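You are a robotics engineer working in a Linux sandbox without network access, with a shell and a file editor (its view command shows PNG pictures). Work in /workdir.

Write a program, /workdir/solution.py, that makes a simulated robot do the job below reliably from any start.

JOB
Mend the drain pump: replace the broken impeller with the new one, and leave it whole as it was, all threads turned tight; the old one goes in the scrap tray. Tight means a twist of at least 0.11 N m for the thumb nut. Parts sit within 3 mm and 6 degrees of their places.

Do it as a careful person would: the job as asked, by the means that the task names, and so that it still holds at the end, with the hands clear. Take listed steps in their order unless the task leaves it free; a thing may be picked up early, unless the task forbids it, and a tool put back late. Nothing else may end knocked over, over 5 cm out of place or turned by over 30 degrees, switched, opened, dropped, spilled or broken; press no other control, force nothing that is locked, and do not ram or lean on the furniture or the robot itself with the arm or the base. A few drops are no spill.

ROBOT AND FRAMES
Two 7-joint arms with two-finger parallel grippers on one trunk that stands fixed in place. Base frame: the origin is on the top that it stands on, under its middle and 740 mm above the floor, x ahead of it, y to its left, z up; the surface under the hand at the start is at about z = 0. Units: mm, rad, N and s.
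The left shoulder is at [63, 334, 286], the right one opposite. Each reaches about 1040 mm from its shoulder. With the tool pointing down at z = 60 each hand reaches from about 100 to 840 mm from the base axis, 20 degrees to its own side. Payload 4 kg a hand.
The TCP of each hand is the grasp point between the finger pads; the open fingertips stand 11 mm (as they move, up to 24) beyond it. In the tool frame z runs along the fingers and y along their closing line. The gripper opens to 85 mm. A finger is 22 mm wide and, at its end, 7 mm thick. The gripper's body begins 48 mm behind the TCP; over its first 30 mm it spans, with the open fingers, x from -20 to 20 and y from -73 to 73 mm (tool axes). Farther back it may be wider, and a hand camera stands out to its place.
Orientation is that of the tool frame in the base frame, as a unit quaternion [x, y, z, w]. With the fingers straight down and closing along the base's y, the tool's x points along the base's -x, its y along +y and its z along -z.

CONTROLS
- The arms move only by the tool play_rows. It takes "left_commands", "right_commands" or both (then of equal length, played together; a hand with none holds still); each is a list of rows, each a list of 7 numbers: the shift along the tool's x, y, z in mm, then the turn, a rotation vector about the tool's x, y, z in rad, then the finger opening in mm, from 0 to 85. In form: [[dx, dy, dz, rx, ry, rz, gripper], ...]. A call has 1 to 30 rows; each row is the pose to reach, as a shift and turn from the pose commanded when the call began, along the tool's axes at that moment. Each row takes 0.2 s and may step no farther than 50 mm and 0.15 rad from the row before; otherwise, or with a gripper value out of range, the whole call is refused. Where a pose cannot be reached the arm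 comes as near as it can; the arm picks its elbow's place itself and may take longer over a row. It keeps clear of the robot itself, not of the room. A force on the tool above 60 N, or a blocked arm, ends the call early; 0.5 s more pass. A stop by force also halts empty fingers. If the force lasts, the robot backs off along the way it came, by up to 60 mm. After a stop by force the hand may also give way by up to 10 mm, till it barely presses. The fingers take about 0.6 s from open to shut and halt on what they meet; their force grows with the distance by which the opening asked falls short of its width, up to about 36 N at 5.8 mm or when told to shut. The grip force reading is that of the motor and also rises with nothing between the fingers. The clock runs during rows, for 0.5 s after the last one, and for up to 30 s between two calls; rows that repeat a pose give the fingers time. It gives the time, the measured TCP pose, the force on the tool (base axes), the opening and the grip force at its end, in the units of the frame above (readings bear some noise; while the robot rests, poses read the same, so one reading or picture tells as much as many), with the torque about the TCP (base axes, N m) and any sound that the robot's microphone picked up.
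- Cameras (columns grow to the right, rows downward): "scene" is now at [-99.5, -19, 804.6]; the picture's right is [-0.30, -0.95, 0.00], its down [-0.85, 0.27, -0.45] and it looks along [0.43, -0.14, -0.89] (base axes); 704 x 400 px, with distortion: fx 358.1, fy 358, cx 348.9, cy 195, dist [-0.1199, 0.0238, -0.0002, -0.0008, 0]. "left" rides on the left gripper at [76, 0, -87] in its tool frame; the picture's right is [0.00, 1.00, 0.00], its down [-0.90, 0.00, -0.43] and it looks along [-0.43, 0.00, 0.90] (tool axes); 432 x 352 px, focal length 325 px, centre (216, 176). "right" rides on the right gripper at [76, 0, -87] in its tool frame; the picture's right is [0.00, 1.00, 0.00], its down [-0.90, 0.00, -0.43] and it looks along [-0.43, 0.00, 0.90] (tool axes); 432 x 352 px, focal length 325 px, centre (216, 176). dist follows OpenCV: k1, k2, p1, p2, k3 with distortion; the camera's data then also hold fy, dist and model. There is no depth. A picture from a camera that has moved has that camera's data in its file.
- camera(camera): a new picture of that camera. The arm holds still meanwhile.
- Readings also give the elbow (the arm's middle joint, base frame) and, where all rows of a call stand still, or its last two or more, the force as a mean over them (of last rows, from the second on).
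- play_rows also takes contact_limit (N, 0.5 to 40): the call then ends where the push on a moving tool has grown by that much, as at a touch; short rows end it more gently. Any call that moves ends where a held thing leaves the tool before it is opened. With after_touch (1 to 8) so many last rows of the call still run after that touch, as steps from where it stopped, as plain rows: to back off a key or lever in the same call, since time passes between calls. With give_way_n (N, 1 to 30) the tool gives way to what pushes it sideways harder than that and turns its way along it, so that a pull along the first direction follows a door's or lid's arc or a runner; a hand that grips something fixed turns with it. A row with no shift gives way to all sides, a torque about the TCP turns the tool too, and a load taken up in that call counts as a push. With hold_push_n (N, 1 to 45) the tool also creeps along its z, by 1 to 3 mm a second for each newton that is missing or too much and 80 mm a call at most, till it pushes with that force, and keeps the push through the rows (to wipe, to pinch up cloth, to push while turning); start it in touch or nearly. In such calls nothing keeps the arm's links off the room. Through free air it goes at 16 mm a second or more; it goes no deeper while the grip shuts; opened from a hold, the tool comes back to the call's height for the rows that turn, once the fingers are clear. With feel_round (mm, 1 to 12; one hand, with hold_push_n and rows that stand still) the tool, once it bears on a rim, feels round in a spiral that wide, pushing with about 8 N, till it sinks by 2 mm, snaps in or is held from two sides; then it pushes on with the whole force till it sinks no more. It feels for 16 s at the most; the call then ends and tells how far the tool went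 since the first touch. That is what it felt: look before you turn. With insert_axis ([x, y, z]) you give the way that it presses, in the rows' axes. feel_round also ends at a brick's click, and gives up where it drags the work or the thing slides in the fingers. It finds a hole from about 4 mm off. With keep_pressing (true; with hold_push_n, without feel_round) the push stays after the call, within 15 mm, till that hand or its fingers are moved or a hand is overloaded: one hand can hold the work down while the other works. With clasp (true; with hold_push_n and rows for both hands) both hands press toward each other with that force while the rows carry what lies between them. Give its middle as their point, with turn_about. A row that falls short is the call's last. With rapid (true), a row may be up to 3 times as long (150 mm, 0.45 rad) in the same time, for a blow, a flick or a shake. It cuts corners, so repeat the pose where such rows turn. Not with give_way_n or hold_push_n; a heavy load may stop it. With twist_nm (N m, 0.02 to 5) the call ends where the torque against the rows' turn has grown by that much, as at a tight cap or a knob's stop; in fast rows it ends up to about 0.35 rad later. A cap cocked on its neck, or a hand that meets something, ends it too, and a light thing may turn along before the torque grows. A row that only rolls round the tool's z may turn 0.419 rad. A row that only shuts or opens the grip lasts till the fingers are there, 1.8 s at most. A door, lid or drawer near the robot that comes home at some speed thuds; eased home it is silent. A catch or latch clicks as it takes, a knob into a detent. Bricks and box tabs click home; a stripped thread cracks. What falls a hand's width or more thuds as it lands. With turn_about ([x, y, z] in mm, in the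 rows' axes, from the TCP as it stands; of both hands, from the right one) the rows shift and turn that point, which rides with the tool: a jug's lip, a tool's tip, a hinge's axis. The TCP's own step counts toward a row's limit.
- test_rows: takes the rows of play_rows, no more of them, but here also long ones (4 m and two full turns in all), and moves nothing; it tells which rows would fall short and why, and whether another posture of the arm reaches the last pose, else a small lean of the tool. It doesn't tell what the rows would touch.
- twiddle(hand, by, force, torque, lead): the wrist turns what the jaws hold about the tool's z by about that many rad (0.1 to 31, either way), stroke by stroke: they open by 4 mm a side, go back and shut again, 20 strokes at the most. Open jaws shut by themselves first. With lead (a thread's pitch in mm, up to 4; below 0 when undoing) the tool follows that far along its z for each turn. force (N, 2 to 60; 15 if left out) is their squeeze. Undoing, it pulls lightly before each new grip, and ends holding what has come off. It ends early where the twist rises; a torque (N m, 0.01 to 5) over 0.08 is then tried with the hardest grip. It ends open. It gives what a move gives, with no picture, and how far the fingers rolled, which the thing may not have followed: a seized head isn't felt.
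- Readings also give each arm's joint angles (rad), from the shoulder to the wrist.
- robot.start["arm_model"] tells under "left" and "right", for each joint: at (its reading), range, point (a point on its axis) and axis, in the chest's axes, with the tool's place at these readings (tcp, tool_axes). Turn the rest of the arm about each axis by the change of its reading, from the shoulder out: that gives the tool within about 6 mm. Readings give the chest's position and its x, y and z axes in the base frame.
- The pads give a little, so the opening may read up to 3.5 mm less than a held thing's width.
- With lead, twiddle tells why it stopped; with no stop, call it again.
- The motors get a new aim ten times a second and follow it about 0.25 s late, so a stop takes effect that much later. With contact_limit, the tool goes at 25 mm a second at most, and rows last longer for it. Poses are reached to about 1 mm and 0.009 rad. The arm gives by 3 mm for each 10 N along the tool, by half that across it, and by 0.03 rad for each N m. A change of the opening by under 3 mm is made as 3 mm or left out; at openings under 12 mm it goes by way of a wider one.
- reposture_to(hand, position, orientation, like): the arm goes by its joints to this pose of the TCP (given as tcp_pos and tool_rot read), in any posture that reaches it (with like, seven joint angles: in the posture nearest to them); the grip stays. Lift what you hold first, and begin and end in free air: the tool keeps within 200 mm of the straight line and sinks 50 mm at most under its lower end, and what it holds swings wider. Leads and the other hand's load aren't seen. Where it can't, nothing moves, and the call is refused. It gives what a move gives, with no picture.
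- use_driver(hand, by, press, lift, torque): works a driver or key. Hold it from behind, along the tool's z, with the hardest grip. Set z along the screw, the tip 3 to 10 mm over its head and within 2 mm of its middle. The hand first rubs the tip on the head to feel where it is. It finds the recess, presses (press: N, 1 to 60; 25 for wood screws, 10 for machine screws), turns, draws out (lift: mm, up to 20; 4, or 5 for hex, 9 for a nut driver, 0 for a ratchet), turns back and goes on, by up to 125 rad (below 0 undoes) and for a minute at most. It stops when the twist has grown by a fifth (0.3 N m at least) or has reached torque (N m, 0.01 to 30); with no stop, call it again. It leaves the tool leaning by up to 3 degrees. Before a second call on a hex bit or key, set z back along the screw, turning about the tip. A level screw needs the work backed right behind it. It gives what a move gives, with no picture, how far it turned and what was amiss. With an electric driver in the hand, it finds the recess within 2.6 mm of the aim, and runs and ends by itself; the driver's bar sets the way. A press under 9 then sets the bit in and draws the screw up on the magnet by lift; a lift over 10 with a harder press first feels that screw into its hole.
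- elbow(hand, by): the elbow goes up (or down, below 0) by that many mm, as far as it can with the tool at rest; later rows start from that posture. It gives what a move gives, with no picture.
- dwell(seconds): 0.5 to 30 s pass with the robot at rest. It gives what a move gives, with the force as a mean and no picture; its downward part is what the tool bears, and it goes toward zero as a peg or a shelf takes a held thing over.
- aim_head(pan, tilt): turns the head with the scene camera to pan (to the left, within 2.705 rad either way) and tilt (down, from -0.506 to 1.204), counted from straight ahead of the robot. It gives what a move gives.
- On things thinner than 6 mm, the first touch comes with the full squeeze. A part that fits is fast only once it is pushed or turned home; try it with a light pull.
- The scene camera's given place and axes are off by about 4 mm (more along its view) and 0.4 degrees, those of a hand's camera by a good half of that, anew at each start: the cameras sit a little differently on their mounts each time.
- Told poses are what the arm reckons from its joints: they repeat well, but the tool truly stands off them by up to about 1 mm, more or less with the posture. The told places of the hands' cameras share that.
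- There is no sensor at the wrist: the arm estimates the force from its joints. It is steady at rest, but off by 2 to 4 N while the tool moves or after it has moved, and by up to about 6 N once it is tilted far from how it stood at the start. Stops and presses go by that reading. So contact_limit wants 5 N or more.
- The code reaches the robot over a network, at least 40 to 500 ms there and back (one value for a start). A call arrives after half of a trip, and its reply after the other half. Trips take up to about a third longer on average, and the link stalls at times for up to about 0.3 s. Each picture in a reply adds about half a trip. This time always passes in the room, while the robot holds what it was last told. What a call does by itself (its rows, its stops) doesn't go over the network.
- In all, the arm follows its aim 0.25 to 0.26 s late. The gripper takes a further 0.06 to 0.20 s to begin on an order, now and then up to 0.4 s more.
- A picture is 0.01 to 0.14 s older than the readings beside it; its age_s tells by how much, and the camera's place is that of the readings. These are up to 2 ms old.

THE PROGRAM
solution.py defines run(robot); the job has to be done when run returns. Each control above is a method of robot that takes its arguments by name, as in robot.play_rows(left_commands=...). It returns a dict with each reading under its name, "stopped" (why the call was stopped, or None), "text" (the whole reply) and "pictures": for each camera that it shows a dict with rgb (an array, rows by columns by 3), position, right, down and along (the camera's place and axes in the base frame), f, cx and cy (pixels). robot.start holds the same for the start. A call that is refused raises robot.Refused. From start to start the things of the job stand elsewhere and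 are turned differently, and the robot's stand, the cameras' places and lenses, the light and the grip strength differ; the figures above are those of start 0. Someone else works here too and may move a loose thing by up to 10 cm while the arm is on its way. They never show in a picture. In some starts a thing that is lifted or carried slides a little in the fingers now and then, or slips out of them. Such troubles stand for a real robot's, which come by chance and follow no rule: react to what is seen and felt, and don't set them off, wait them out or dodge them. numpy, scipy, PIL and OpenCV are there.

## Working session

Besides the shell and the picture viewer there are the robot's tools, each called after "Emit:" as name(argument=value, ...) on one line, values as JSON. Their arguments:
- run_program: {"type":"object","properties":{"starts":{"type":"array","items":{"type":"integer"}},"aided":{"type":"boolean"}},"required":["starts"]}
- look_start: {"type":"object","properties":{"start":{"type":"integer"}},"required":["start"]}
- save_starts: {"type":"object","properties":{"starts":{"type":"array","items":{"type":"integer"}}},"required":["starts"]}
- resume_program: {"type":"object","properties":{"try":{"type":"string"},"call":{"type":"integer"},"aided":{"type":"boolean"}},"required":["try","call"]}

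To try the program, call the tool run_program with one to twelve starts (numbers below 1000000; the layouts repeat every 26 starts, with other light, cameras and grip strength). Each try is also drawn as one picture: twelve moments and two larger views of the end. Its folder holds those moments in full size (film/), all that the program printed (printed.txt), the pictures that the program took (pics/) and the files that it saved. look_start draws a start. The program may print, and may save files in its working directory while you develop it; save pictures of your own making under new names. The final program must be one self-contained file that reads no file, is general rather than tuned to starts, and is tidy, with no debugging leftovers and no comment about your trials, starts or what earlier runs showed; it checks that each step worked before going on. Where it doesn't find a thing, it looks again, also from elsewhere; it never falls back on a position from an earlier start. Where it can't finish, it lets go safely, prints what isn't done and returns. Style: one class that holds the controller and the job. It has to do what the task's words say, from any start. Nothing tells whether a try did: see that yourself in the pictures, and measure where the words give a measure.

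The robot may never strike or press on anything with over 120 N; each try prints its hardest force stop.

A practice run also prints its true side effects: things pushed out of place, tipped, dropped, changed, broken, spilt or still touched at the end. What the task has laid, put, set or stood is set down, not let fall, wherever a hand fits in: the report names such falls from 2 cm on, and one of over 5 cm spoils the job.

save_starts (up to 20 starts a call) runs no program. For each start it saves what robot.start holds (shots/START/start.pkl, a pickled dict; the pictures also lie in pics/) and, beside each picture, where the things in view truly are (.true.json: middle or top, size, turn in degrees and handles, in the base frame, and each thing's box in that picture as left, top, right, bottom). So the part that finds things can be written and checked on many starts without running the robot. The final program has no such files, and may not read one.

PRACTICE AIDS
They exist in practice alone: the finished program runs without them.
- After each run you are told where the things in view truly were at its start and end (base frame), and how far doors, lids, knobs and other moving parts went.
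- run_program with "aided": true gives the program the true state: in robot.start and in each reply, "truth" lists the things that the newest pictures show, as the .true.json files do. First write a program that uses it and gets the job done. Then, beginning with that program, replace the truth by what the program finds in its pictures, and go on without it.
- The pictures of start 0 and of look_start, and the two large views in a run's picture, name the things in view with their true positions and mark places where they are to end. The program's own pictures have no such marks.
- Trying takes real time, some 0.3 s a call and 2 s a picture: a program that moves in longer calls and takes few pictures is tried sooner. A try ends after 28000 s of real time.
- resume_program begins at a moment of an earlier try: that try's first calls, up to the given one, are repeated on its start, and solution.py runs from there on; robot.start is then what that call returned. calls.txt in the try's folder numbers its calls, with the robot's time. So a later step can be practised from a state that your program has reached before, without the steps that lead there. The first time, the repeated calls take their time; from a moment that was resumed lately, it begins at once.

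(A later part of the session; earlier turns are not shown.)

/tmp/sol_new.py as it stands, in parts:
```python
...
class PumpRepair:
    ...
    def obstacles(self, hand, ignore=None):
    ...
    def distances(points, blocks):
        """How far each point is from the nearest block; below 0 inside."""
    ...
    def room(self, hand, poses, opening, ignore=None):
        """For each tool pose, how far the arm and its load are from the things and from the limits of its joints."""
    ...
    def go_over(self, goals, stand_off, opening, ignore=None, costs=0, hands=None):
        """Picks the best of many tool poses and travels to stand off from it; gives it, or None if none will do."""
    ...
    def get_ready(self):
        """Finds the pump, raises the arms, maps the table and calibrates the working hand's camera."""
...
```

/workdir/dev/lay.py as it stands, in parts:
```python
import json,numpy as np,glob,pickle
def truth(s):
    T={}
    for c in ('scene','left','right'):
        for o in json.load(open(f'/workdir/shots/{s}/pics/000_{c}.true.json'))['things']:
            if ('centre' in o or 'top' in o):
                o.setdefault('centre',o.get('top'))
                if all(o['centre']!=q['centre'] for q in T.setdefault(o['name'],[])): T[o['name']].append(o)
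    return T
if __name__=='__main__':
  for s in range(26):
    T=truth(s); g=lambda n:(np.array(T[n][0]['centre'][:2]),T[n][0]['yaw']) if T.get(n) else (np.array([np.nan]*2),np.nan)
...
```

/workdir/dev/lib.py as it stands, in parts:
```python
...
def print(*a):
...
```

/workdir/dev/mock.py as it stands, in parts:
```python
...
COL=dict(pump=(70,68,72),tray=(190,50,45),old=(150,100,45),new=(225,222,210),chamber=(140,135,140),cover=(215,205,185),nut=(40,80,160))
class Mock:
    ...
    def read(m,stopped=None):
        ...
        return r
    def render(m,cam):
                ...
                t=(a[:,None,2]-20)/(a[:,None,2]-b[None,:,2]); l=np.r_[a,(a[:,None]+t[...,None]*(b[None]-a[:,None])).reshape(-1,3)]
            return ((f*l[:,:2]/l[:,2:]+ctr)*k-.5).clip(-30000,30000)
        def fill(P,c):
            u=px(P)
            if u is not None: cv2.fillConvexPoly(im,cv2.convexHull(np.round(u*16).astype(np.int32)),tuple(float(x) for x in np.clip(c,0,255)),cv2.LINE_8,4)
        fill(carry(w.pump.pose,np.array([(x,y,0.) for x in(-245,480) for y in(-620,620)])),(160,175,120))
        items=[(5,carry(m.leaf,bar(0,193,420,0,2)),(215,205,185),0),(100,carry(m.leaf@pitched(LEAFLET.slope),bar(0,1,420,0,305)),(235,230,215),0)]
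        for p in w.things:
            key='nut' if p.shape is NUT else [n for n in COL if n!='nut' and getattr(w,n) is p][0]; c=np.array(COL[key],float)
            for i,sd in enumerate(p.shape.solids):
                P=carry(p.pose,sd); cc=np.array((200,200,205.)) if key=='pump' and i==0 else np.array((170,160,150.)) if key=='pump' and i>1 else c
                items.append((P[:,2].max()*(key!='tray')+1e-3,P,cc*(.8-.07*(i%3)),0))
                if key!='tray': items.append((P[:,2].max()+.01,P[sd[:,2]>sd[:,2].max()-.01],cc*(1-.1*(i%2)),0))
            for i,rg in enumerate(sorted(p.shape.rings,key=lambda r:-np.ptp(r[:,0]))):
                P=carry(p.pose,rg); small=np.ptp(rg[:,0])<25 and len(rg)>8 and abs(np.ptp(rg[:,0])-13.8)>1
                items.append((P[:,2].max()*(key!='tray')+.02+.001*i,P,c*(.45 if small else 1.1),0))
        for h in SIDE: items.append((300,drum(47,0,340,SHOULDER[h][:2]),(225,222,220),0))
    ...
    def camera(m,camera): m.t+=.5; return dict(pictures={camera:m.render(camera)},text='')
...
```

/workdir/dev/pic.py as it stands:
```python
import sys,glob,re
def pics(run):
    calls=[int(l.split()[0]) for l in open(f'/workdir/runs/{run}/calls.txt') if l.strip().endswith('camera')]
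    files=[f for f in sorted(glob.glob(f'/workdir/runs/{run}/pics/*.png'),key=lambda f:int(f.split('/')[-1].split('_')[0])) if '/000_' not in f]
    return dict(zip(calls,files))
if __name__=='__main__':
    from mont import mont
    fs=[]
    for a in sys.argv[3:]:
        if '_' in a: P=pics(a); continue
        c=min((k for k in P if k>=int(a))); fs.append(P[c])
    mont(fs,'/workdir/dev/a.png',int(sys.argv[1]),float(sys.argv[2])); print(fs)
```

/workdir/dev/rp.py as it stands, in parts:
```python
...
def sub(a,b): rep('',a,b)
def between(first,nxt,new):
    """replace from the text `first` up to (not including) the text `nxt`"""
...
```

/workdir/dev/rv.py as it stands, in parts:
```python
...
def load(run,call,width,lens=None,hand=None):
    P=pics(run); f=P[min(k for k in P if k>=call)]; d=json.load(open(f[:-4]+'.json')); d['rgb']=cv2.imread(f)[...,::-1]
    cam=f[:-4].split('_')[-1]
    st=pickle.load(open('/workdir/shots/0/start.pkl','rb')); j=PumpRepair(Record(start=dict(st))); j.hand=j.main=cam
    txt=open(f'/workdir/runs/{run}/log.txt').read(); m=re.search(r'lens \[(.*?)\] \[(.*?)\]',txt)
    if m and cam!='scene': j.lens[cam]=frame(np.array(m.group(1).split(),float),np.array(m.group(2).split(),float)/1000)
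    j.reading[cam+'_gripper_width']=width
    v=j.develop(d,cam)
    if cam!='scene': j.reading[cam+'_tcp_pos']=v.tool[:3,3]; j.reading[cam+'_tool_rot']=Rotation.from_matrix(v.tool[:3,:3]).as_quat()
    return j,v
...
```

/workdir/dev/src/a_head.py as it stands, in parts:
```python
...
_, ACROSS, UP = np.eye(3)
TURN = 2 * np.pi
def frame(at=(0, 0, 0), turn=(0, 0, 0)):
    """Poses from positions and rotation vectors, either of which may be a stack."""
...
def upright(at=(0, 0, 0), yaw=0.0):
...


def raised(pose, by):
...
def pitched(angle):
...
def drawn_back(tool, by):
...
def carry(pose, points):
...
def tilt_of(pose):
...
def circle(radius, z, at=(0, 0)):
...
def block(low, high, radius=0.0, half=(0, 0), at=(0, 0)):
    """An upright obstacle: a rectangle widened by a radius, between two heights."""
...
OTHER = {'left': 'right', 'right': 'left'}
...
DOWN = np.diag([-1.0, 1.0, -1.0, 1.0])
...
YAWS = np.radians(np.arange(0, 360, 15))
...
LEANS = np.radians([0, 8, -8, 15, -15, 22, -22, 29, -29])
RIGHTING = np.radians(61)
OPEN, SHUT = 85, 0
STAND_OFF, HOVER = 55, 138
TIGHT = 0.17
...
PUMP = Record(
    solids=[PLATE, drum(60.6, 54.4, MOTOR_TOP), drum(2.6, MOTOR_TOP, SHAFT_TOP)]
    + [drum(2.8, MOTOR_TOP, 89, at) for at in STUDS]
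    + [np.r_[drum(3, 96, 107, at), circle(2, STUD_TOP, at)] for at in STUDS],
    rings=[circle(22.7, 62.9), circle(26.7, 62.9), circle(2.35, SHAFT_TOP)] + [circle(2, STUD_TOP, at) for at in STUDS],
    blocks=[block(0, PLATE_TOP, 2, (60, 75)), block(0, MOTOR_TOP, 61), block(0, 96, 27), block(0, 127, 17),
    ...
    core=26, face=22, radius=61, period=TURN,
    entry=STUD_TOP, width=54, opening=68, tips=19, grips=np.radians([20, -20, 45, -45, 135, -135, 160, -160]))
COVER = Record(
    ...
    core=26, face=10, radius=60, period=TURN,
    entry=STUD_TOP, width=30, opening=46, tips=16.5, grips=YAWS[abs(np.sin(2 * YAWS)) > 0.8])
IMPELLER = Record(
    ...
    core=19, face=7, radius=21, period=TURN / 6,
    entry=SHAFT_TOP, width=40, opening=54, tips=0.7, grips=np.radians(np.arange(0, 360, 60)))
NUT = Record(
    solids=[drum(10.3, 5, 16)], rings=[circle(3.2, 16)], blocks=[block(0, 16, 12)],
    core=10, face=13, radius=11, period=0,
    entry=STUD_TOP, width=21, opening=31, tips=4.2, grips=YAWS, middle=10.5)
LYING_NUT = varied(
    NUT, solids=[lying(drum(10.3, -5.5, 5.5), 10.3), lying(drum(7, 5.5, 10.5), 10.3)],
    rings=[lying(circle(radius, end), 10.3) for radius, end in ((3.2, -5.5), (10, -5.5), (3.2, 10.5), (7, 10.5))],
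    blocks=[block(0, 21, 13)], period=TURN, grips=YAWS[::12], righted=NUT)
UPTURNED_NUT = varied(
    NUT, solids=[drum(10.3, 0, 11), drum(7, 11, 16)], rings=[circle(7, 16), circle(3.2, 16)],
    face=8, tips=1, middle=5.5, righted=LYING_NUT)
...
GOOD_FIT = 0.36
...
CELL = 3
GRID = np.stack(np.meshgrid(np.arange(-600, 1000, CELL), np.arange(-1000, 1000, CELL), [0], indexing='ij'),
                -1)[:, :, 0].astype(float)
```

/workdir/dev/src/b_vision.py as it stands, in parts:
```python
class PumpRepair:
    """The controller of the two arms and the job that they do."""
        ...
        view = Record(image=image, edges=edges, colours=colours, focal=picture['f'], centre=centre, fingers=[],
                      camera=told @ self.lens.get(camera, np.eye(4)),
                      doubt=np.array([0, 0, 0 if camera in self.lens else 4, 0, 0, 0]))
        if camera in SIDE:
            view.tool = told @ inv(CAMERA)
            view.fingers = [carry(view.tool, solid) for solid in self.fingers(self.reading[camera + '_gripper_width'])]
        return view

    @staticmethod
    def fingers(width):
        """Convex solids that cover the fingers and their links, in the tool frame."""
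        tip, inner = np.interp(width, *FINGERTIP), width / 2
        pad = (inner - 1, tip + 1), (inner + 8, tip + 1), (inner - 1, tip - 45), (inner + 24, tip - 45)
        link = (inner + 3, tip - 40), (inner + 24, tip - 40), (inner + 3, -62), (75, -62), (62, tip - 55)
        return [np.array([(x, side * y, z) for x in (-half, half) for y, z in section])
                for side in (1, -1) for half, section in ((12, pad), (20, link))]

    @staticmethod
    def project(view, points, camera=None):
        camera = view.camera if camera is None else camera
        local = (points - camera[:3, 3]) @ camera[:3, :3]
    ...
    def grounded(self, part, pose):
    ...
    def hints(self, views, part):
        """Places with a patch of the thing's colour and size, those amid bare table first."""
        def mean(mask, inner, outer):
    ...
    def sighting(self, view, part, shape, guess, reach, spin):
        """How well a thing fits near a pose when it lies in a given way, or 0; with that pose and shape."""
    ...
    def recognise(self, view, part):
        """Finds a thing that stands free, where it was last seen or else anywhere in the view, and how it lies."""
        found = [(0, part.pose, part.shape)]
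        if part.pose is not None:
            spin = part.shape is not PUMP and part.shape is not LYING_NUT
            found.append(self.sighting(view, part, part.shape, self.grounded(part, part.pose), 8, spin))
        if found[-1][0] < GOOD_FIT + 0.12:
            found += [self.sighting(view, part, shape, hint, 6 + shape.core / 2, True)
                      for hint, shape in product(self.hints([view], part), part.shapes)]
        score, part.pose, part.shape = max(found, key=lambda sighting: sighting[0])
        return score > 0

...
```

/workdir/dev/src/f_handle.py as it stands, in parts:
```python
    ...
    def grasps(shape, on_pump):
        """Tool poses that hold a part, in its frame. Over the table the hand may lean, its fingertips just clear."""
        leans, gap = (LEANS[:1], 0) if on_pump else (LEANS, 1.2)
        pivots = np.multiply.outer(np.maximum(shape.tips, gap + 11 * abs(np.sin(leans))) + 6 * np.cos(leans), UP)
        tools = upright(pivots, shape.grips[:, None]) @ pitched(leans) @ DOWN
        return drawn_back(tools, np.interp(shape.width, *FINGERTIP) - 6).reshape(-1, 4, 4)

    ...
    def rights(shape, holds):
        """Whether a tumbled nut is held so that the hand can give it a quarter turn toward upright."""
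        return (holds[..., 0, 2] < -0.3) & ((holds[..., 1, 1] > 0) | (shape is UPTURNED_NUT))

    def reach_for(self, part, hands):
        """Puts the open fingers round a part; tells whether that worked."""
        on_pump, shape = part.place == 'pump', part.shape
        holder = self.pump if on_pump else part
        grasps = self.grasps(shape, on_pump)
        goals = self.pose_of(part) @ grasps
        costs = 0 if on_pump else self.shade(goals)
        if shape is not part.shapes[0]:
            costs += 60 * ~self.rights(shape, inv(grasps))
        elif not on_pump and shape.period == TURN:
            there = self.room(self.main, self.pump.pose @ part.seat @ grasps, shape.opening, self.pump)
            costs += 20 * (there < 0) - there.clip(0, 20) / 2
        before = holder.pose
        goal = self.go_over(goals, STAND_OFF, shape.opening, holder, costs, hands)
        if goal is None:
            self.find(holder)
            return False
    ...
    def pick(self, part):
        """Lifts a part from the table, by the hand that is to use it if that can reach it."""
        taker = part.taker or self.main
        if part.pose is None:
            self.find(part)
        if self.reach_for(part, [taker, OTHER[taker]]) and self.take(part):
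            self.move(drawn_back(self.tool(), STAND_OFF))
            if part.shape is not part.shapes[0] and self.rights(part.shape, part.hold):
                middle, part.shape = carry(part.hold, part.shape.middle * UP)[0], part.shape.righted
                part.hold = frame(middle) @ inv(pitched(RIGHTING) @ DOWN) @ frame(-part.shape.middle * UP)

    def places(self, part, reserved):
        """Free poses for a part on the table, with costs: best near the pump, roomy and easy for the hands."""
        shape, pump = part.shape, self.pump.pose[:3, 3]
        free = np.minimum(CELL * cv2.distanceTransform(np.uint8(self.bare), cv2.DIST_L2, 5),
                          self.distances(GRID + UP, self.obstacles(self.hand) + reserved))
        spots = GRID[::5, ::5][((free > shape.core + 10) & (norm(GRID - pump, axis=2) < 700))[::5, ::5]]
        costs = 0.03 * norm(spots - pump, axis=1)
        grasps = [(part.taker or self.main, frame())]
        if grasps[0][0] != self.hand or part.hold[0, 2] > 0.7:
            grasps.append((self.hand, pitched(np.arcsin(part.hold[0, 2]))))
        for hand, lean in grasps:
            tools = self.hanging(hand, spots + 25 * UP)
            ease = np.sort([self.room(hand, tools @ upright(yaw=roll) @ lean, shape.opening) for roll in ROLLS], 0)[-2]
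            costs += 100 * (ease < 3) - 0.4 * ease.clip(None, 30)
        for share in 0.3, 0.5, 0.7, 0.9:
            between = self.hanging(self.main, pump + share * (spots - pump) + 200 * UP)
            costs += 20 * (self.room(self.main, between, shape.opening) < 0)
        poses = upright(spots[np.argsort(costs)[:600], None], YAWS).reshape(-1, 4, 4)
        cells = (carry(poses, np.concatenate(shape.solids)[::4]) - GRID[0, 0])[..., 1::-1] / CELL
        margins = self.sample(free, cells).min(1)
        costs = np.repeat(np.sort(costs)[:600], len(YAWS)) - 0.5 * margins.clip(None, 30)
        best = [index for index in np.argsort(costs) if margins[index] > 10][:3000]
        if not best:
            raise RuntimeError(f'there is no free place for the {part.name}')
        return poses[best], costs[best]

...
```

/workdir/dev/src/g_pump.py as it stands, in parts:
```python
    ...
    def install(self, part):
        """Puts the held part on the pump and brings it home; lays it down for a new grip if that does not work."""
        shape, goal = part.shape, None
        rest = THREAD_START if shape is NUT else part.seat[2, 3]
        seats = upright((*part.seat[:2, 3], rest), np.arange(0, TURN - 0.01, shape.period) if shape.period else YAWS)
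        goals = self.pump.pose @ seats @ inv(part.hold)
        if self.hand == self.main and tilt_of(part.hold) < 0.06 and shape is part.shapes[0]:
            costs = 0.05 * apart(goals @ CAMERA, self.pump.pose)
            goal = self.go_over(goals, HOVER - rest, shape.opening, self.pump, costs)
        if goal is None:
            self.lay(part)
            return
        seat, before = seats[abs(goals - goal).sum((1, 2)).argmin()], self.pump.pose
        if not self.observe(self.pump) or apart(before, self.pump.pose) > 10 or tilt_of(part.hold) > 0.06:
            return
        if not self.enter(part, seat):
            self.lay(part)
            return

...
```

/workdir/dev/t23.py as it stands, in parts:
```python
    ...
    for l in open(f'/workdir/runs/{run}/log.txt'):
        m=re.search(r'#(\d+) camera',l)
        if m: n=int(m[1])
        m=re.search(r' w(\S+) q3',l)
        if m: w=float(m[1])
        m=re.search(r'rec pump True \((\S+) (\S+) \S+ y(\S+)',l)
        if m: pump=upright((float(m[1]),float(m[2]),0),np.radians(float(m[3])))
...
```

```bash
cd /workdir/dev; python - <<'E'
s=open('mock.py').read()
s=s.replace("""            key='nut' if p.shape is NUT else""","""            if p.shapes[0] is NUT and p.shape is not NUT or p.shape is NUT and tilt_of(p.pose)>.3:
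                ax=np.array([1.,0,0]) if p.shape is LYING_NUT else UP; sg=np.sign(((inv(p.pose)@C)[:3,3]-8*UP)@ax); c=np.array(COL['nut'],float); z0=p.pose[2,3]+12
                for sd in p.shape.solids:
                    a=sd@ax*sg; items.append((z0+.1*a.max(),carry(p.pose,sd),c*.75,0)); F=carry(p.pose,sd[a>a.max()-.01]); items.append((z0+.1*a.max()+.001,F,c*(1.15 if np.ptp(sd[:,1])<16 else .95),0))
                    items.append((z0+.1*a.max()+.002,F.mean(0)+(F-F.mean(0))*6.4/np.ptp(sd[:,1]),c*.3,0))
                continue
            key='nut' if p.shape is NUT else""")
open('mock.py','w').write(s)
E
export OMP_NUM_THREADS=1 OPENBLAS_NUM_THREADS=1; time (echo 0 3 7 11 13 4 6 24 | tr ' ' '\n' | timeout 560 xargs -P2 -n1 python mock2.py 2>&1 | tail -30 | cut -c1-260)
```

```text
  File "/workdir/dev/mock2.py", line 28, in <module>
    for a in sys.argv[1:]: trial(int(a)%26,int(a)//26)
                           ~~~~~^^^^^^^^^^^^^^^^^^^^^^
  File "/workdir/dev/mock2.py", line 24, in trial
    else: j.lay(x)
          ~~~~~^^^
  File "sol", line 1036, in lay
  File "sol", line 1014, in places
TypeError: 'NoneType' object is not subscriptable
Traceback (most recent call last):
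  File "/workdir/dev/mock2.py", line 28, in <module>
    for a in sys.argv[1:]: trial(int(a)%26,int(a)//26)
                           ~~~~~^^^^^^^^^^^^^^^^^^^^^^
  File "/workdir/dev/mock2.py", line 24, in trial
    else: j.lay(x)
          ~~~~~^^^
  File "sol", line 1036, in lay
  File "sol", line 1013, in places
TypeError: 'NoneType' object is not subscriptable
24 L [120. 410.] FAIL steps 19 sim 41 room 99 []
Traceback (most recent call last):
  File "/workdir/dev/mock2.py", line 28, in <module>
    for a in sys.argv[1:]: trial(int(a)%26,int(a)//26)
                           ~~~~~^^^^^^^^^^^^^^^^^^^^^^
  File "/workdir/dev/mock2.py", line 24, in trial
    else: j.lay(x)
          ~~~~~^^^
  File "sol", line 1036, in lay
  File "sol", line 1013, in places
TypeError: 'NoneType' object is not subscriptable
real	0m54.740s
user	1m27.223s
sys	0m3.514s
```

```bash
cd /workdir/dev; python - <<'E'
from rp import *
sub("blocks=[block(0, 21, 13)], period=TURN, grips=YAWS[::12], righted=NUT)","blocks=[block(0, 21, 13)], period=TURN, width=19, grips=YAWS[::6], righted=NUT)")
sub("((holds[..., 1, 1] > 0) | (shape is UPTURNED_NUT))","((holds[..., 1, 1] > 0.9) | (shape is UPTURNED_NUT))")
sub("if grasps[0][0] != self.hand or part.hold[0, 2] > 0.7:","if grasps[0][0] != self.hand or part is self.held and part.hold[0, 2] > 0.7:")
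E
export OMP_NUM_THREADS=1 OPENBLAS_NUM_THREADS=1; time (echo 0 3 7 11 13 4 6 24 | tr ' ' '\n' | timeout 560 xargs -P2 -n1 python mock2.py 2>&1 | tail -40 | cut -c1-260)
```

```text
3 L [270. -61.] FAIL there is no free place for the thumb nut 1 steps 3 sim 34 room 40 ['->L [285. -25.] 90']
0 L [ 297. -220.] FAIL the left arm cannot make way steps 4 sim 48 room 39 ['->L [255. -25.] 90', '->U [506. 36.] 7']
0 L [ 240. -373.] FAIL the left arm cannot make way steps 0 sim 3 room 39 []
0 D [198. -97.] FAIL the left arm cannot make way steps 0 sim 3 room 39 []
Traceback (most recent call last):
  File "/workdir/dev/mock2.py", line 28, in <module>
    for a in sys.argv[1:]: trial(int(a)%26,int(a)//26)
                           ~~~~~^^^^^^^^^^^^^^^^^^^^^^
  File "/workdir/dev/mock2.py", line 24, in trial
    else: j.lay(x)
          ~~~~~^^^
  File "sol", line 1036, in lay
  File "sol", line 1014, in places
TypeError: 'NoneType' object is not subscriptable
7 L [348. 167.] FAIL there is no free place for the thumb nut 1 steps 3 sim 39 room 37 ['->L [ 225. -205.] 90']
4 L [189. 404.] FAIL the right arm cannot make way steps 4 sim 51 room 11 ['->L [135. 109.] 90', '->U [597. 48.] 7']
4 L [285. 452.] FAIL the right arm cannot make way steps 0 sim 3 room 11 []
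4 D [-18. 164.] FAIL the right arm cannot make way steps 0 sim 3 room 11 []
6 L [207. -49.] FAIL the left arm cannot make way steps 2 sim 27 room 20 ['->U [ 298. -186.] 7']
6 L [243. -79.] FAIL the left arm cannot make way steps 0 sim 3 room 20 []
6 D [ 369. -355.] FAIL the left arm cannot make way steps 0 sim 3 room 20 []
Traceback (most recent call last):
  File "/workdir/dev/mock2.py", line 28, in <module>
    for a in sys.argv[1:]: trial(int(a)%26,int(a)//26)
                           ~~~~~^^^^^^^^^^^^^^^^^^^^^^
  File "/workdir/dev/mock2.py", line 24, in trial
    else: j.lay(x)
          ~~~~~^^^
  File "sol", line 1036, in lay
  File "sol", line 1014, in places
TypeError: 'NoneType' object is not subscriptable
13 L [288. -19.] FAIL steps 19 sim 164 room 99 ['->L [ 300. -220.] 90', '->L [ 300. -220.] 90', '->L [ 300. -220.] 90', '->L [ 300. -220.] 90', '->L [ 301. -220.] 90', '->L [ 300. -220.] 90', '->L [ 300. -220.] 90']
13 L [ 270. -196.] FAIL the left arm cannot make way steps 2 sim 36 room 99 ['->U [ 240. -215.] 7']
13 D [ -27. -343.] FAIL the left arm cannot make way steps 0 sim 0 room 99 []
real	2m7.544s
user	3m55.160s
sys	0m4.055s
```

```bash
cd /workdir/dev; cat > t24.py <<'E'
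from mock import *
ims=[]
for s in map(int,sys.argv[1:]):
    m=Mock(s); j=PumpRepair(m); j.get_ready(); nut=j.nuts[0]
    free=np.minimum(CELL*cv2.distanceTransform(np.uint8(j.bare),cv2.DIST_L2,5),j.distances(GRID+UP,j.obstacles(j.main)))
    spots=GRID[::8,::8][(free>25)[::8,::8]]
    im=np.zeros(GRID.shape[:2]+(3,),np.uint8); im[j.bare]=(60,90,60); im[j.distances(GRID+UP,j.obstacles(j.main))<0]=(200,200,200)
    best=j.places(nut,[])[0]
    for p in best[::8]: c=((p[:3,3]-GRID[0,0])/CELL).astype(int); cv2.circle(im,(c[1],c[0]),1,(255,0,0),-1)
    t=time.time(); out=[]
    for hand,col in ((j.main,(0,255,255)),(OTHER[j.main],(0,0,255))):
        P=upright(spots[:,None]+10*UP,YAWS).reshape(-1,4,4); ok=np.ones(len(P),bool)
        for a in np.radians([61,-22,20]):
            idx=np.where(ok)[0]; T=drawn_back(P[idx]@pitched(a)@DOWN,18); ok[idx]=np.minimum(j.room(hand,T,31),j.room(hand,drawn_back(T,55),31))>5
            if hand==j.main: out.append(ok.sum())
        for p in P[ok]:
            c=(p[:3,3]-GRID[0,0])/CELL; d=c-4*p[:3,0]; cv2.line(im,(int(c[1]),int(c[0])),(int(d[1]),int(d[0])),col,1)
        out.append(ok.sum())
    print(s,j.main,len(spots),out,'%.1f s'%(time.time()-t))
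    ims.append(im[::-1,::-1][40:400,50:-50])
cv2.imwrite('a.png',np.vstack([np.hstack(ims[:3]),np.hstack(ims[3:])]))
E
export OMP_NUM_THREADS=2; time python t24.py 0 3 7 11 13 4; python - <<'E'
import pickle
st=pickle.load(open('/workdir/shots/0/start.pkl','rb'))
a=st['arm_model']['left']; print([j['range'] for j in (a['joints'] if 'joints' in a else a.values()) if isinstance(j,dict)] )
E
```

```text
0 left 869 [np.int64(379), np.int64(14), np.int64(10), np.int64(10), np.int64(163)] 4.4 s
3 left 769 [np.int64(257), np.int64(8), np.int64(4), np.int64(4), np.int64(65)] 3.6 s
7 left 843 [np.int64(773), np.int64(33), np.int64(29), np.int64(29), np.int64(29)] 4.4 s
11 right 811 [np.int64(171), np.int64(2), np.int64(2), np.int64(2), np.int64(187)] 4.1 s
13 left 847 [np.int64(111), np.int64(42), np.int64(39), np.int64(39), np.int64(51)] 4.2 s
4 right 782 [np.int64(103), np.int64(0), np.int64(0), np.int64(0), np.int64(329)] 4.0 s
[]
real	1m15.380s
user	1m15.093s
sys	0m2.193s
```

View /workdir/dev/a.png

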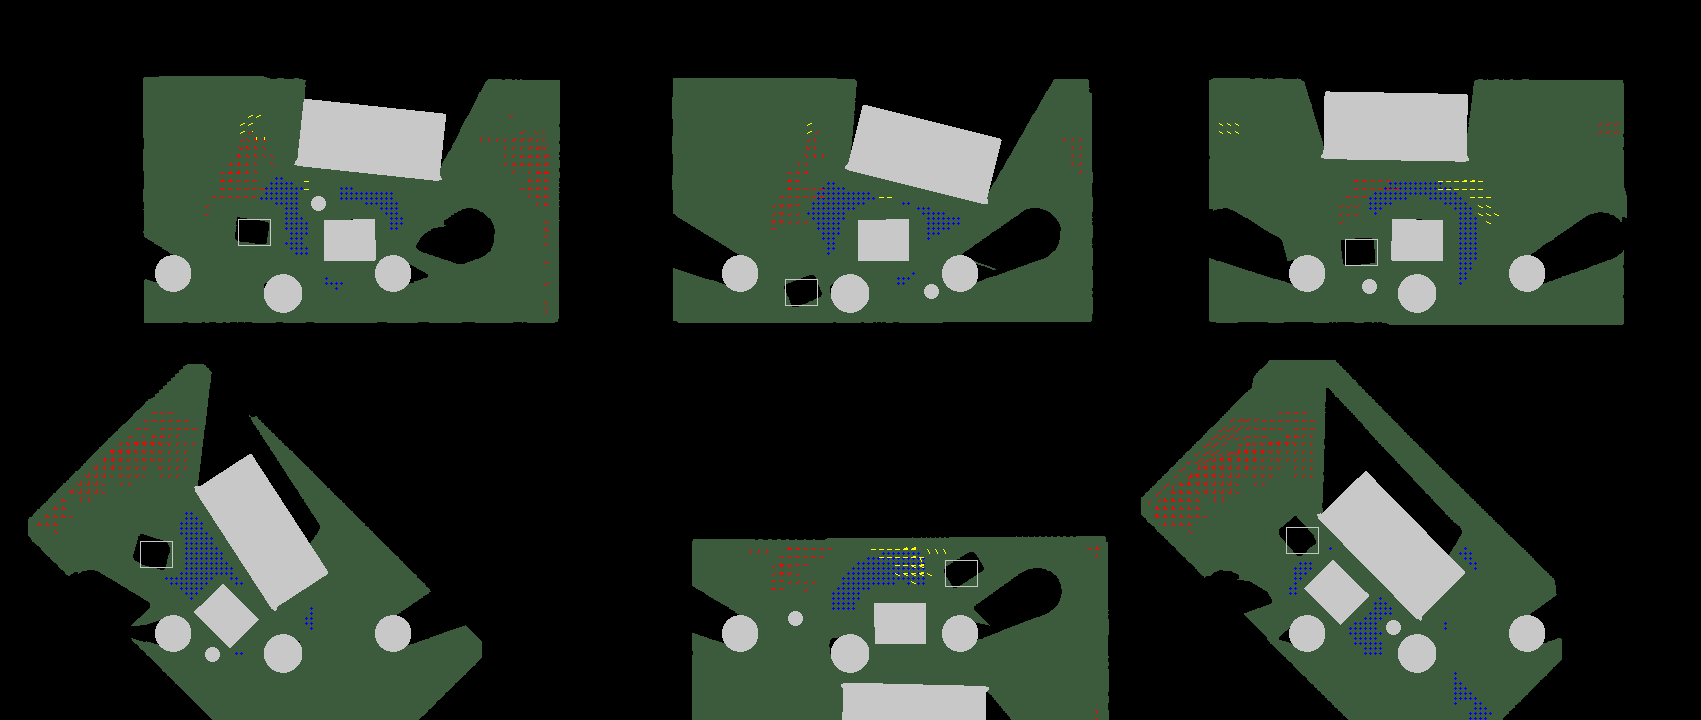

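```bash
cd /workdir/dev; python - <<'E'
import pickle
st=pickle.load(open('/workdir/shots/0/start.pkl','rb'))
a=st['arm_model']['left']; print(type(a), list(a)[:10] if isinstance(a,dict) else len(a)); print(str(a)[:1500])
E
cd /workdir; for f in runs/031_start*/log.txt; do awk -v f=$f '/camera/{c=$1} /rec thumb nut 1/{ if (match($0,/true \([^)]*\)/)) {t=substr($0,RSTART+6,RLENGTH-7); split(t,a," "); if (a[3]!=0 && a[3]!=62 && a[3]!=10 && a[3]!=96 && t!=last) {print f,c,t; last=t}} }' $f | head -4; done
```

```text
<class 'dict'> ['at', 'range', 'point', 'axis', 'slides', 'tcp', 'tool_axes']
{'at': [0.62849, 0.56357, -0.2049, 0.88244, 0.10978, 1.70466, 2.35358], 'range': [[-3.05433, 3.05433], [-2.19911, 2.19911], [-3.05433, 3.05433], [0.03491, 2.53073], [-3.05433, 3.05433], [-2.04204, 2.04204], [-3.05433, 3.05433]], 'point': [[60.0, 330.0, -128.3], [63.2, 334.3, 0.0], [157.8, 273.4, 177.9], [244.2, 203.0, 356.4], [385.4, 52.2, 384.9], [459.3, -22.4, 398.9], [459.1, -22.5, 231.5]], 'axis': [[0.0, 0.0, -1.0], [0.5879, 0.809, 0.0], [0.4321, -0.314, 0.8454], [0.7147, 0.6909, -0.1087], [0.6992, -0.7024, 0.1331], [0.7087, 0.7055, -0.0001], [-0.0004, 0.0002, -1.0]], 'slides': [False, False, False, False, False, False, False], 'tcp': [459.1, -22.4, 89.4], 'tool_axes': [[-1.0, -0.0003, 0.0004], [-0.0003, 1.0, 0.0002], [-0.0004, 0.0002, -1.0]]}
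runs/031_start13/log.txt #155 163.0 -95.0 -2.0 y-179.0 t0.0
runs/031_start13/log.txt #175 240.0 -237.0 -1.0 y120.0 t0.0
runs/031_start13/log.txt #189 41.0 -129.0 59.0 y94.0 t0.0
runs/031_start19/log.txt #142 189.0 -204.0 58.0 y71.0 t0.0
runs/031_start20/log.txt #192 -10.0 182.0 -4.0 y-167.0 t0.0
runs/031_start20/log.txt #224 -12.0 182.0 -5.0 y-164.0 t0.0
runs/031_start20/log.txt #230 -13.0 181.0 -5.0 y-165.0 t0.0
runs/031_start20/log.txt #237 -15.0 182.0 -5.0 y-166.0 t0.0
runs/031_start4/log.txt #115 109.0 194.0 -5.0 y1.0 t0.0
runs/031_start4/log.txt #207 313.0 260.0 -2.0 y-117.0 t0.0
runs/031_start6/log.txt #117 383.0 -195.0 -3.0 y-64.0 t0.0
runs/031_start6/log.txt #413 152.0 -149.0 -4.0 y-64.0 t0.0
runs/031_start7/log.txt #89 238.0 -5.0 -6.0 y141.0 t0.0
```

```bash
cd /workdir/dev; cat > t25.py <<'E'
from rv import *
import sys
C=[('031_start13',155),('031_start13',175),('031_start13',189),('031_start19',142),('031_start20',192),('031_start20',224),('031_start4',115),('031_start4',207),('031_start6',117),('031_start6',413),('031_start7',89)]
ims=[]
for run,n0 in C:
    n=0;w=85;cand=[];t0=None
    for l in open(f'/workdir/runs/{run}/log.txt'):
        m=re.search(r'#(\d+) camera',l)
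        if m: n=int(m[1])
        if n>n0+150: break
        m=re.search(r' w(\S+) q3',l)
        if m: w=float(m[1])
        m=re.search(r'rec pump True \((\S+) (\S+) \S+ y(\S+)',l)
        if m: pump=upright((float(m[1]),float(m[2]),0),np.radians(float(m[3])))
        m=re.search(r'rec thumb nut 1.*true \((\S+) (\S+) (\S+) ',l)
        if m and n>=n0:
            t=np.array(m.groups(),float); t0=t if t0 is None else t0
            if norm(t-t0)<1.5: cand.append((n,w,pump))
    row=[]
    for n,w,pump in cand[:12]:
        j,v=load(run,n,w); j.pump.pose=pump; nut=j.nuts[0]; nut.place='table'; g=j.grounded(nut,upright(t0)); P=g[:3,3]+10*UP
        c=j.project(v,P); d=norm(P-v.camera[:3,3]); r=int(20*v.focal/d)
        if not(r<c[0]<432-r and r<c[1]<352-r): continue
        im=(255*(v.image[int(c[1])-r:int(c[1])+r,int(c[0])-r:int(c[0])+r,::-1]/255).clip(0,1)**.7).astype(np.uint8); im=cv2.resize(im,(200,200),interpolation=cv2.INTER_CUBIC)
        cv2.putText(im,'%s %d z%d'%(run[9:],n,t0[2]),(2,14),0,.5,(0,255,255),1)
        cv2.putText(im,'/'.join('%.0f'%(100*j.sighting(v,nut,sh,g,8,True)[0]) for sh in nut.shapes),(2,194),0,.5,(0,255,255),1)
        row.append((d,im))
    ims+=[im for _,im in sorted(row,key=lambda x:x[0])[:2]]
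ims+=[0*ims[0]]*(-len(ims)%7)
cv2.imwrite('a.png',np.vstack([np.hstack(ims[i:i+7]) for i in range(0,len(ims),7)]))
E
time python t25.py
```

```text
real	0m14.104s
user	0m25.846s
sys	0m0.168s
```

View /workdir/dev/a.png

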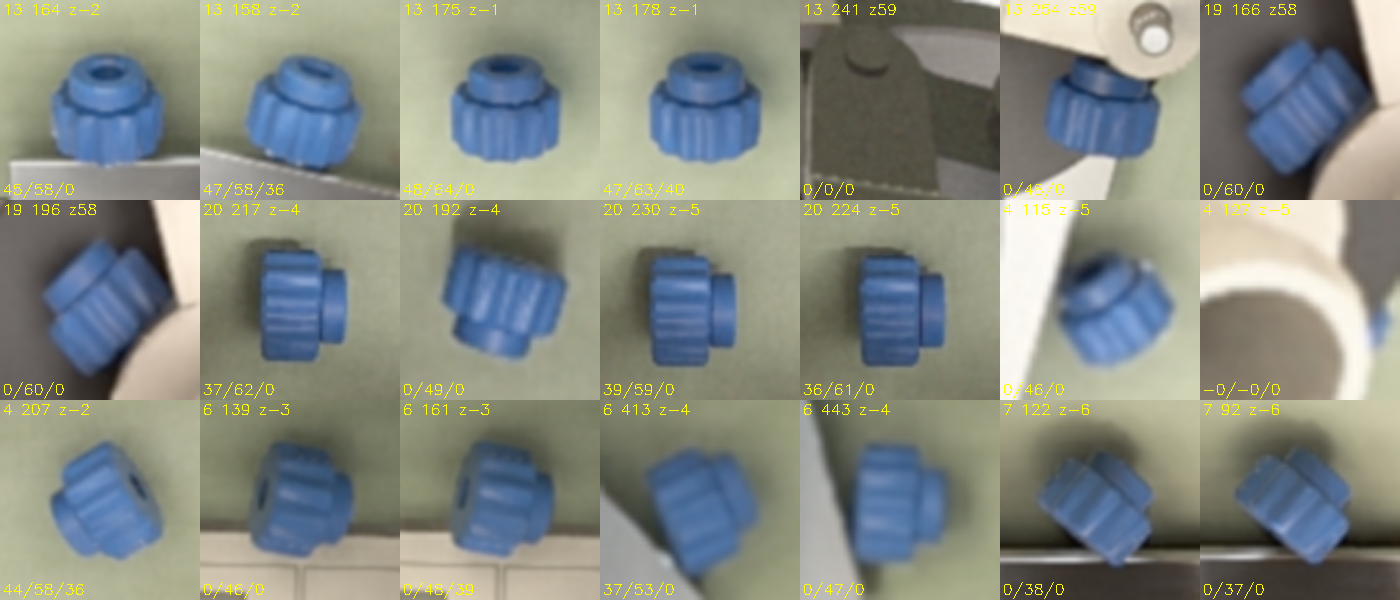

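```bash
cd /workdir/dev; cat > t26.py <<'E'
from mock import *
for s in map(int,sys.argv[1:]):
    m=Mock(s); j=PumpRepair(m); j.get_ready(); nut=j.nuts[0]
    P,c=j.places(nut,[]); out=[]
    for a in (-40,-35,-29,-22,29,35,40,47):
        T=drawn_back(P@frame(10*UP)@pitched(np.radians(a))@DOWN,18); H=drawn_back(T,55)
        r=np.minimum(j.room(j.main,T,31),j.room(j.main,H,31)); up=j.room(j.main,raised(H,150),31)
        out.append('%d:%d/%d'%(a,(r>8).sum(),((r>8)&(up>0)).sum()))
    print(s,j.main,len(P),*out,flush=True)
E
export OMP_NUM_THREADS=1; time (seq 0 25 | xargs -P2 -n13 python t26.py | sort -n)
```

```text
0 left 3000 -40:633/563 -35:751/736 -29:932/911 -22:1199/1148 29:360/345 35:178/173 40:107/99 47:49/27
1 right 3000 -40:46/43 -35:87/79 -29:143/114 -22:256/211 29:304/280 35:129/123 40:53/49 47:13/9
2 left 3000 -40:204/169 -35:359/316 -29:674/556 -22:1073/925 29:736/699 35:380/365 40:242/194 47:156/96
3 left 3000 -40:604/601 -35:731/729 -29:916/897 -22:1189/1161 29:267/262 35:155/153 40:83/83 47:24/8
4 right 3000 -40:153/153 -35:173/173 -29:211/210 -22:325/320 29:60/59 35:16/16 40:14/7 47:2/2
5 left 3000 -40:34/33 -35:77/69 -29:166/122 -22:338/269 29:406/370 35:168/158 40:80/77 47:26/18
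6 left 3000 -40:163/145 -35:280/258 -29:533/458 -22:861/745 29:569/539 35:262/252 40:158/123 47:85/46
7 left 3000 -40:611/499 -35:867/708 -29:1202/1034 -22:1607/1590 29:323/323 35:72/72 40:38/24 47:17/0
8 right 3000 -40:722/633 -35:896/840 -29:1101/1071 -22:1459/1437 29:312/306 35:176/173 40:124/88 47:67/18
9 left 3000 -40:810/757 -35:1100/1044 -29:1283/1266 -22:1496/1488 29:122/122 35:70/70 40:41/32 47:24/0
10 right 3000 -40:206/181 -35:350/309 -29:632/521 -22:1046/900 29:742/711 35:409/386 40:248/210 47:162/97
11 right 3000 -40:115/103 -35:222/193 -29:480/362 -22:783/573 29:789/748 35:440/416 40:288/275 47:122/80
12 left 3000 -40:689/656 -35:809/793 -29:878/876 -22:1048/1046 29:31/31 35:6/6 40:1/1 47:0/0
13 left 3000 -40:883/717 -35:1059/887 -29:1345/1184 -22:1851/1681 29:469/469 35:318/318 40:219/132 47:145/57
14 right 3000 -40:115/113 -35:202/188 -29:392/323 -22:650/542 29:563/531 35:262/245 40:152/141 47:67/39
15 left 3000 -40:661/630 -35:721/702 -29:803/796 -22:1033/1023 29:14/14 35:2/2 40:1/1 47:0/0
16 left 3000 -40:552/523 -35:604/584 -29:742/717 -22:995/962 29:198/191 35:86/86 40:37/37 47:18/5
17 right 3000 -40:112/90 -35:161/147 -29:238/227 -22:424/403 29:100/95 35:21/21 40:6/6 47:1/0
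18 right 3000 -40:242/230 -35:356/349 -29:541/531 -22:869/840 29:267/256 35:109/109 40:48/39 47:29/9
19 left 3000 -40:235/202 -35:398/344 -29:739/583 -22:1089/888 29:945/888 35:523/497 40:361/318 47:213/137
20 right 3000 -40:798/620 -35:988/804 -29:1310/1125 -22:1843/1640 29:610/605 35:455/447 40:343/251 47:224/109
21 right 3000 -40:147/146 -35:228/220 -29:403/340 -22:689/585 29:517/489 35:225/212 40:137/121 47:81/43
22 right 3000 -40:182/180 -35:279/274 -29:472/436 -22:815/756 29:358/339 35:129/123 40:58/53 47:31/18
23 left 3000 -40:161/144 -35:297/258 -29:507/395 -22:827/647 29:678/606 35:350/316 40:214/197 47:107/85
24 right 3000 -40:147/137 -35:237/227 -29:418/384 -22:717/649 29:409/390 35:170/166 40:87/69 47:38/19
25 right 3000 -40:124/124 -35:147/145 -29:197/188 -22:327/310 29:141/130 35:33/32 40:11/8 47:2/1
real	2m15.926s
user	4m18.637s
sys	0m6.846s
```

```bash
cd /workdir/dev; python - <<'E'
from rp import *
sub("RIGHTING = np.radians(61)\n","")
sub("OPEN, SHUT = 85, 0\n","RIGHTING_LEAN = np.radians(-40)\nOPEN, SHUT = 85, 0\n")
between("    @staticmethod\n    def grasps(","        pivots =",'''    @staticmethod
    def grasps(shape, on_pump):
        """Tool poses that hold a part, in its frame. Over the table the hand may lean, its fingertips just clear."""
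        leans, gap = (LEANS[:1], 0) if on_pump else (np.r_[[RIGHTING_LEAN] * bool(shape.righted), LEANS], 1.2)
''')
sub("""grips=np.radians([20, -20, 45, -45, 135, -135, 160, -160]))""","""grips=np.radians([20, -20, 45, -45, 135, -135, 160, -160]),
    righted=None)""")
sub("grips=YAWS[abs(np.sin(2 * YAWS)) > 0.8])","grips=YAWS[abs(np.sin(2 * YAWS)) > 0.8], righted=None)")
sub("grips=np.radians(np.arange(0, 360, 60)))","grips=YAWS[::4], righted=None)")
sub("grips=YAWS, middle=10.5)","grips=YAWS, righted=None, middle=10.5)")
sub("(holds[..., 0, 2] < -0.3)","(holds[..., 0, 2] < -0.6)")
sub("""        if shape is not part.shapes[0]:
            costs += 60 * ~self""","""        if shape.righted:
            costs += 60 * ~self""")
sub("""            if part.shape is not part.shapes[0] and self.rights(part.shape, part.hold):
                middle, part.shape = carry(part.hold, part.shape.middle * UP)[0], part.shape.righted
                part.hold = frame(middle) @ inv(pitched(RIGHTING) @ DOWN) @ frame(-part.shape.middle * UP)
""","""            if part.shape.righted and self.rights(part.shape, part.hold):
                middle, part.shape = carry(part.hold, part.shape.middle * UP)[0], part.shape.righted
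                part.hold = frame(middle) @ DOWN @ pitched(-RIGHTING_LEAN - TURN / 4) @ frame(-part.shape.middle * UP)
""")
sub("""        if grasps[0][0] != self.hand or part is self.held and part.hold[0, 2] > 0.7:
            grasps.append((self.hand, pitched(np.arcsin(part.hold[0, 2]))))
""","""        if part is self.held and (grasps[0][0] != self.hand or part.hold[0, 2] > 0.6):
            grasps.append((self.hand, pitched(min(np.arcsin(part.hold[0, 2]), LEANS.max()))))
""")
between("        if shape is not part.shapes[0]:\n            again","        if goal is None:\n            raise RuntimeError(f'there is no free place","""        if shape.righted:
            costs += 60 * (self.room(self.main, poses @ self.grasps(shape, False)[0], shape.opening) < 10)
        askew = frame(turn=min(LEANS.max() - np.arcsin(part.hold[0, 2]), 0) * part.hold[1, :3])
        goal = self.go_over(poses @ askew @ inv(part.hold), STAND_OFF, shape.opening, costs=costs)
""")
sub("and shape is part.shapes[0]:","and not shape.righted:")
between("        found = [(0, part.pose, part.shape)]","        score, part.pose, part.shape =","""        found = [(0, part.pose, part.shape)]
        if part.pose is not None:
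            spin = part.shape is not PUMP and part.shape is not LYING_NUT
            found += [self.sighting(view, part, shape, self.grounded(part, part.pose), 8, spin) for shape in part.shapes]
        if max(sighting[0] for sighting in found) < GOOD_FIT + 0.12:
            found += [self.sighting(view, part, shape, hint, 6 + shape.core / 2, True)
                      for hint, shape in product(self.hints([view], part), part.shapes)]
""")
E
awk 'length>120' src/*.py; export OMP_NUM_THREADS=1 OPENBLAS_NUM_THREADS=1; time (echo 0 3 7 11 13 4 6 24 | tr ' ' '\n' | timeout 560 xargs -P2 -n1 python mock2.py 2>&1 | tail -40 | cut -c1-260)
```

```text
            found += [self.sighting(view, part, shape, self.grounded(part, part.pose), 8, spin) for shape in part.shapes]
3 L [270. -61.] ok steps 5 sim 60 room 33 ['->L [285. -10.] 90', '->U [ 226. -253.] 21', '->U [ 195. -235.] 0']
0 L [ 297. -220.] ok steps 5 sim 57 room 33 ['->L [255. -25.] 90', '->U [ 300. -222.] 21', '->U [ 285. -250.] 0']
3 L [ -12. -175.] ok steps 5 sim 72 room 27 ['->L [270. -10.] 90', '->U [ 212. -313.] 21', '->U [285. -40.] 0']
0 L [ 228. -334.] ok steps 5 sim 65 room 32 ['->L [255. -25.] 90', '->U [ 298. -193.] 21', '->U [ 30. -145.] 0']
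3 D [-48. -91.] ok steps 5 sim 75 room 15 ['->L [555. 241.] 111', '->U [ 210. -312.] 21', '->U [285. 35.] 0']
0 D [ 207. -346.] ok steps 7 sim 94 room 11 ['->L [570. 211.] 111', '->L [255. -25.] 90', '->U [541. 35.] 21', '->U [ 300. -190.] 0']
7 L [348. 167.] ok steps 5 sim 65 room 37 ['->L [ 270. -100.] 90', '->U [ 241. -206.] 21', '->U [255. 110.] 0']
11 L [-93. 284.] ok steps 6 sim 113 room 17 ['->L [361. 227.] 90', '->U [210. 322.] 21', '->U [210. 320.] 0']
7 L [ 264. -190.] ok steps 5 sim 66 room 37 ['->L [ 270. -115.] 90', '->U [ 240. -207.] 21', '->U [ 270. -100.] 0']
11 L [-96. 203.] ok steps 7 sim 86 room 17 ['->L [330. 290.] 90', '->L [330. 275.] 90', '->U [329. 278.] 21', '->U [330. 274.] 0']
7 D [  9. -97.] ok steps 7 sim 81 room 37 ['->L [ 288. -191.] 111', '->L [ 61. -130.] 90', '->U [ 287. -193.] 21', '->U [ 60. -131.] 0']
11 D [327. 206.] ok steps 9 sim 106 room 11 ['->L [193. 278.] 111', '->L [225. 140.] 90', '->L [180. 275.] 90', '->U [210. 277.] 21', '->U [180. 274.] 0']
13 L [288. -19.] ok steps 5 sim 64 room 99 ['->L [255. -70.] 90', '->U [ 304. -220.] 21', '->U [255. -70.] 0']
13 L [279. -13.] ok steps 5 sim 66 room 99 ['->L [240. -10.] 90', '->U [ 300. -237.] 21', '->U [240. -10.] 0']
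4 L [189. 404.] ok steps 7 sim 101 room 27 ['->L [134. 109.] 90', '->L [-135. -145.] 90', '->U [-362. -37.] 21', '->U [135. 110.] 0']
13 D [ -27. -373.] ok steps 5 sim 110 room 31 ['->L [301. 188.] 111', '->U [ 302. -237.] 21', '->U [135. 65.] 0']
4 L [288. 440.] ok steps 3 sim 61 room 27 ['->U [ -0. 217.] 21', '->U [240. 350.] 0']
6 L [207. -49.] ok steps 3 sim 42 room 25 ['->U [ 286. -161.] 21', '->U [ 300. -175.] 0']
4 D [-21. 290.] FAIL the left arm cannot make way steps 8 sim 208 room 27 ['->L [-139. -146.] 111', '->L [-135. -145.] 90', '->L [-135. -145.] 90', '->L [ 314. -146.] 90']
6 L [ 243. -100.] FAIL steps 19 sim 173 room 25 ['->L [134. -25.] 90']
24 L [120. 410.] ok steps 5 sim 113 room 31 ['->L [256. 336.] 90', '->U [257. 143.] 21', '->U [300. 185.] 0']
24 L [90. 17.] ok steps 3 sim 47 room 31 ['->U [256. 141.] 21', '->U [ 30. 140.] 0']
6 D [ 369. -211.] ok steps 9 sim 103 room 21 ['->D [165. 80.] 180', '->L [ 378. -237.] 111', '->L [135. 51.] 90', '->U [ 361. -220.] 21', '->U [135. 50.] 0']
24 D [78. 92.] ok steps 7 sim 86 room 30 ['->L [257. 143.] 111', '->L [135. -10.] 90', '->U [256. 142.] 21', '->U [255. 140.] 0']
real	5m5.265s
user	9m48.459s
sys	0m6.136s
```

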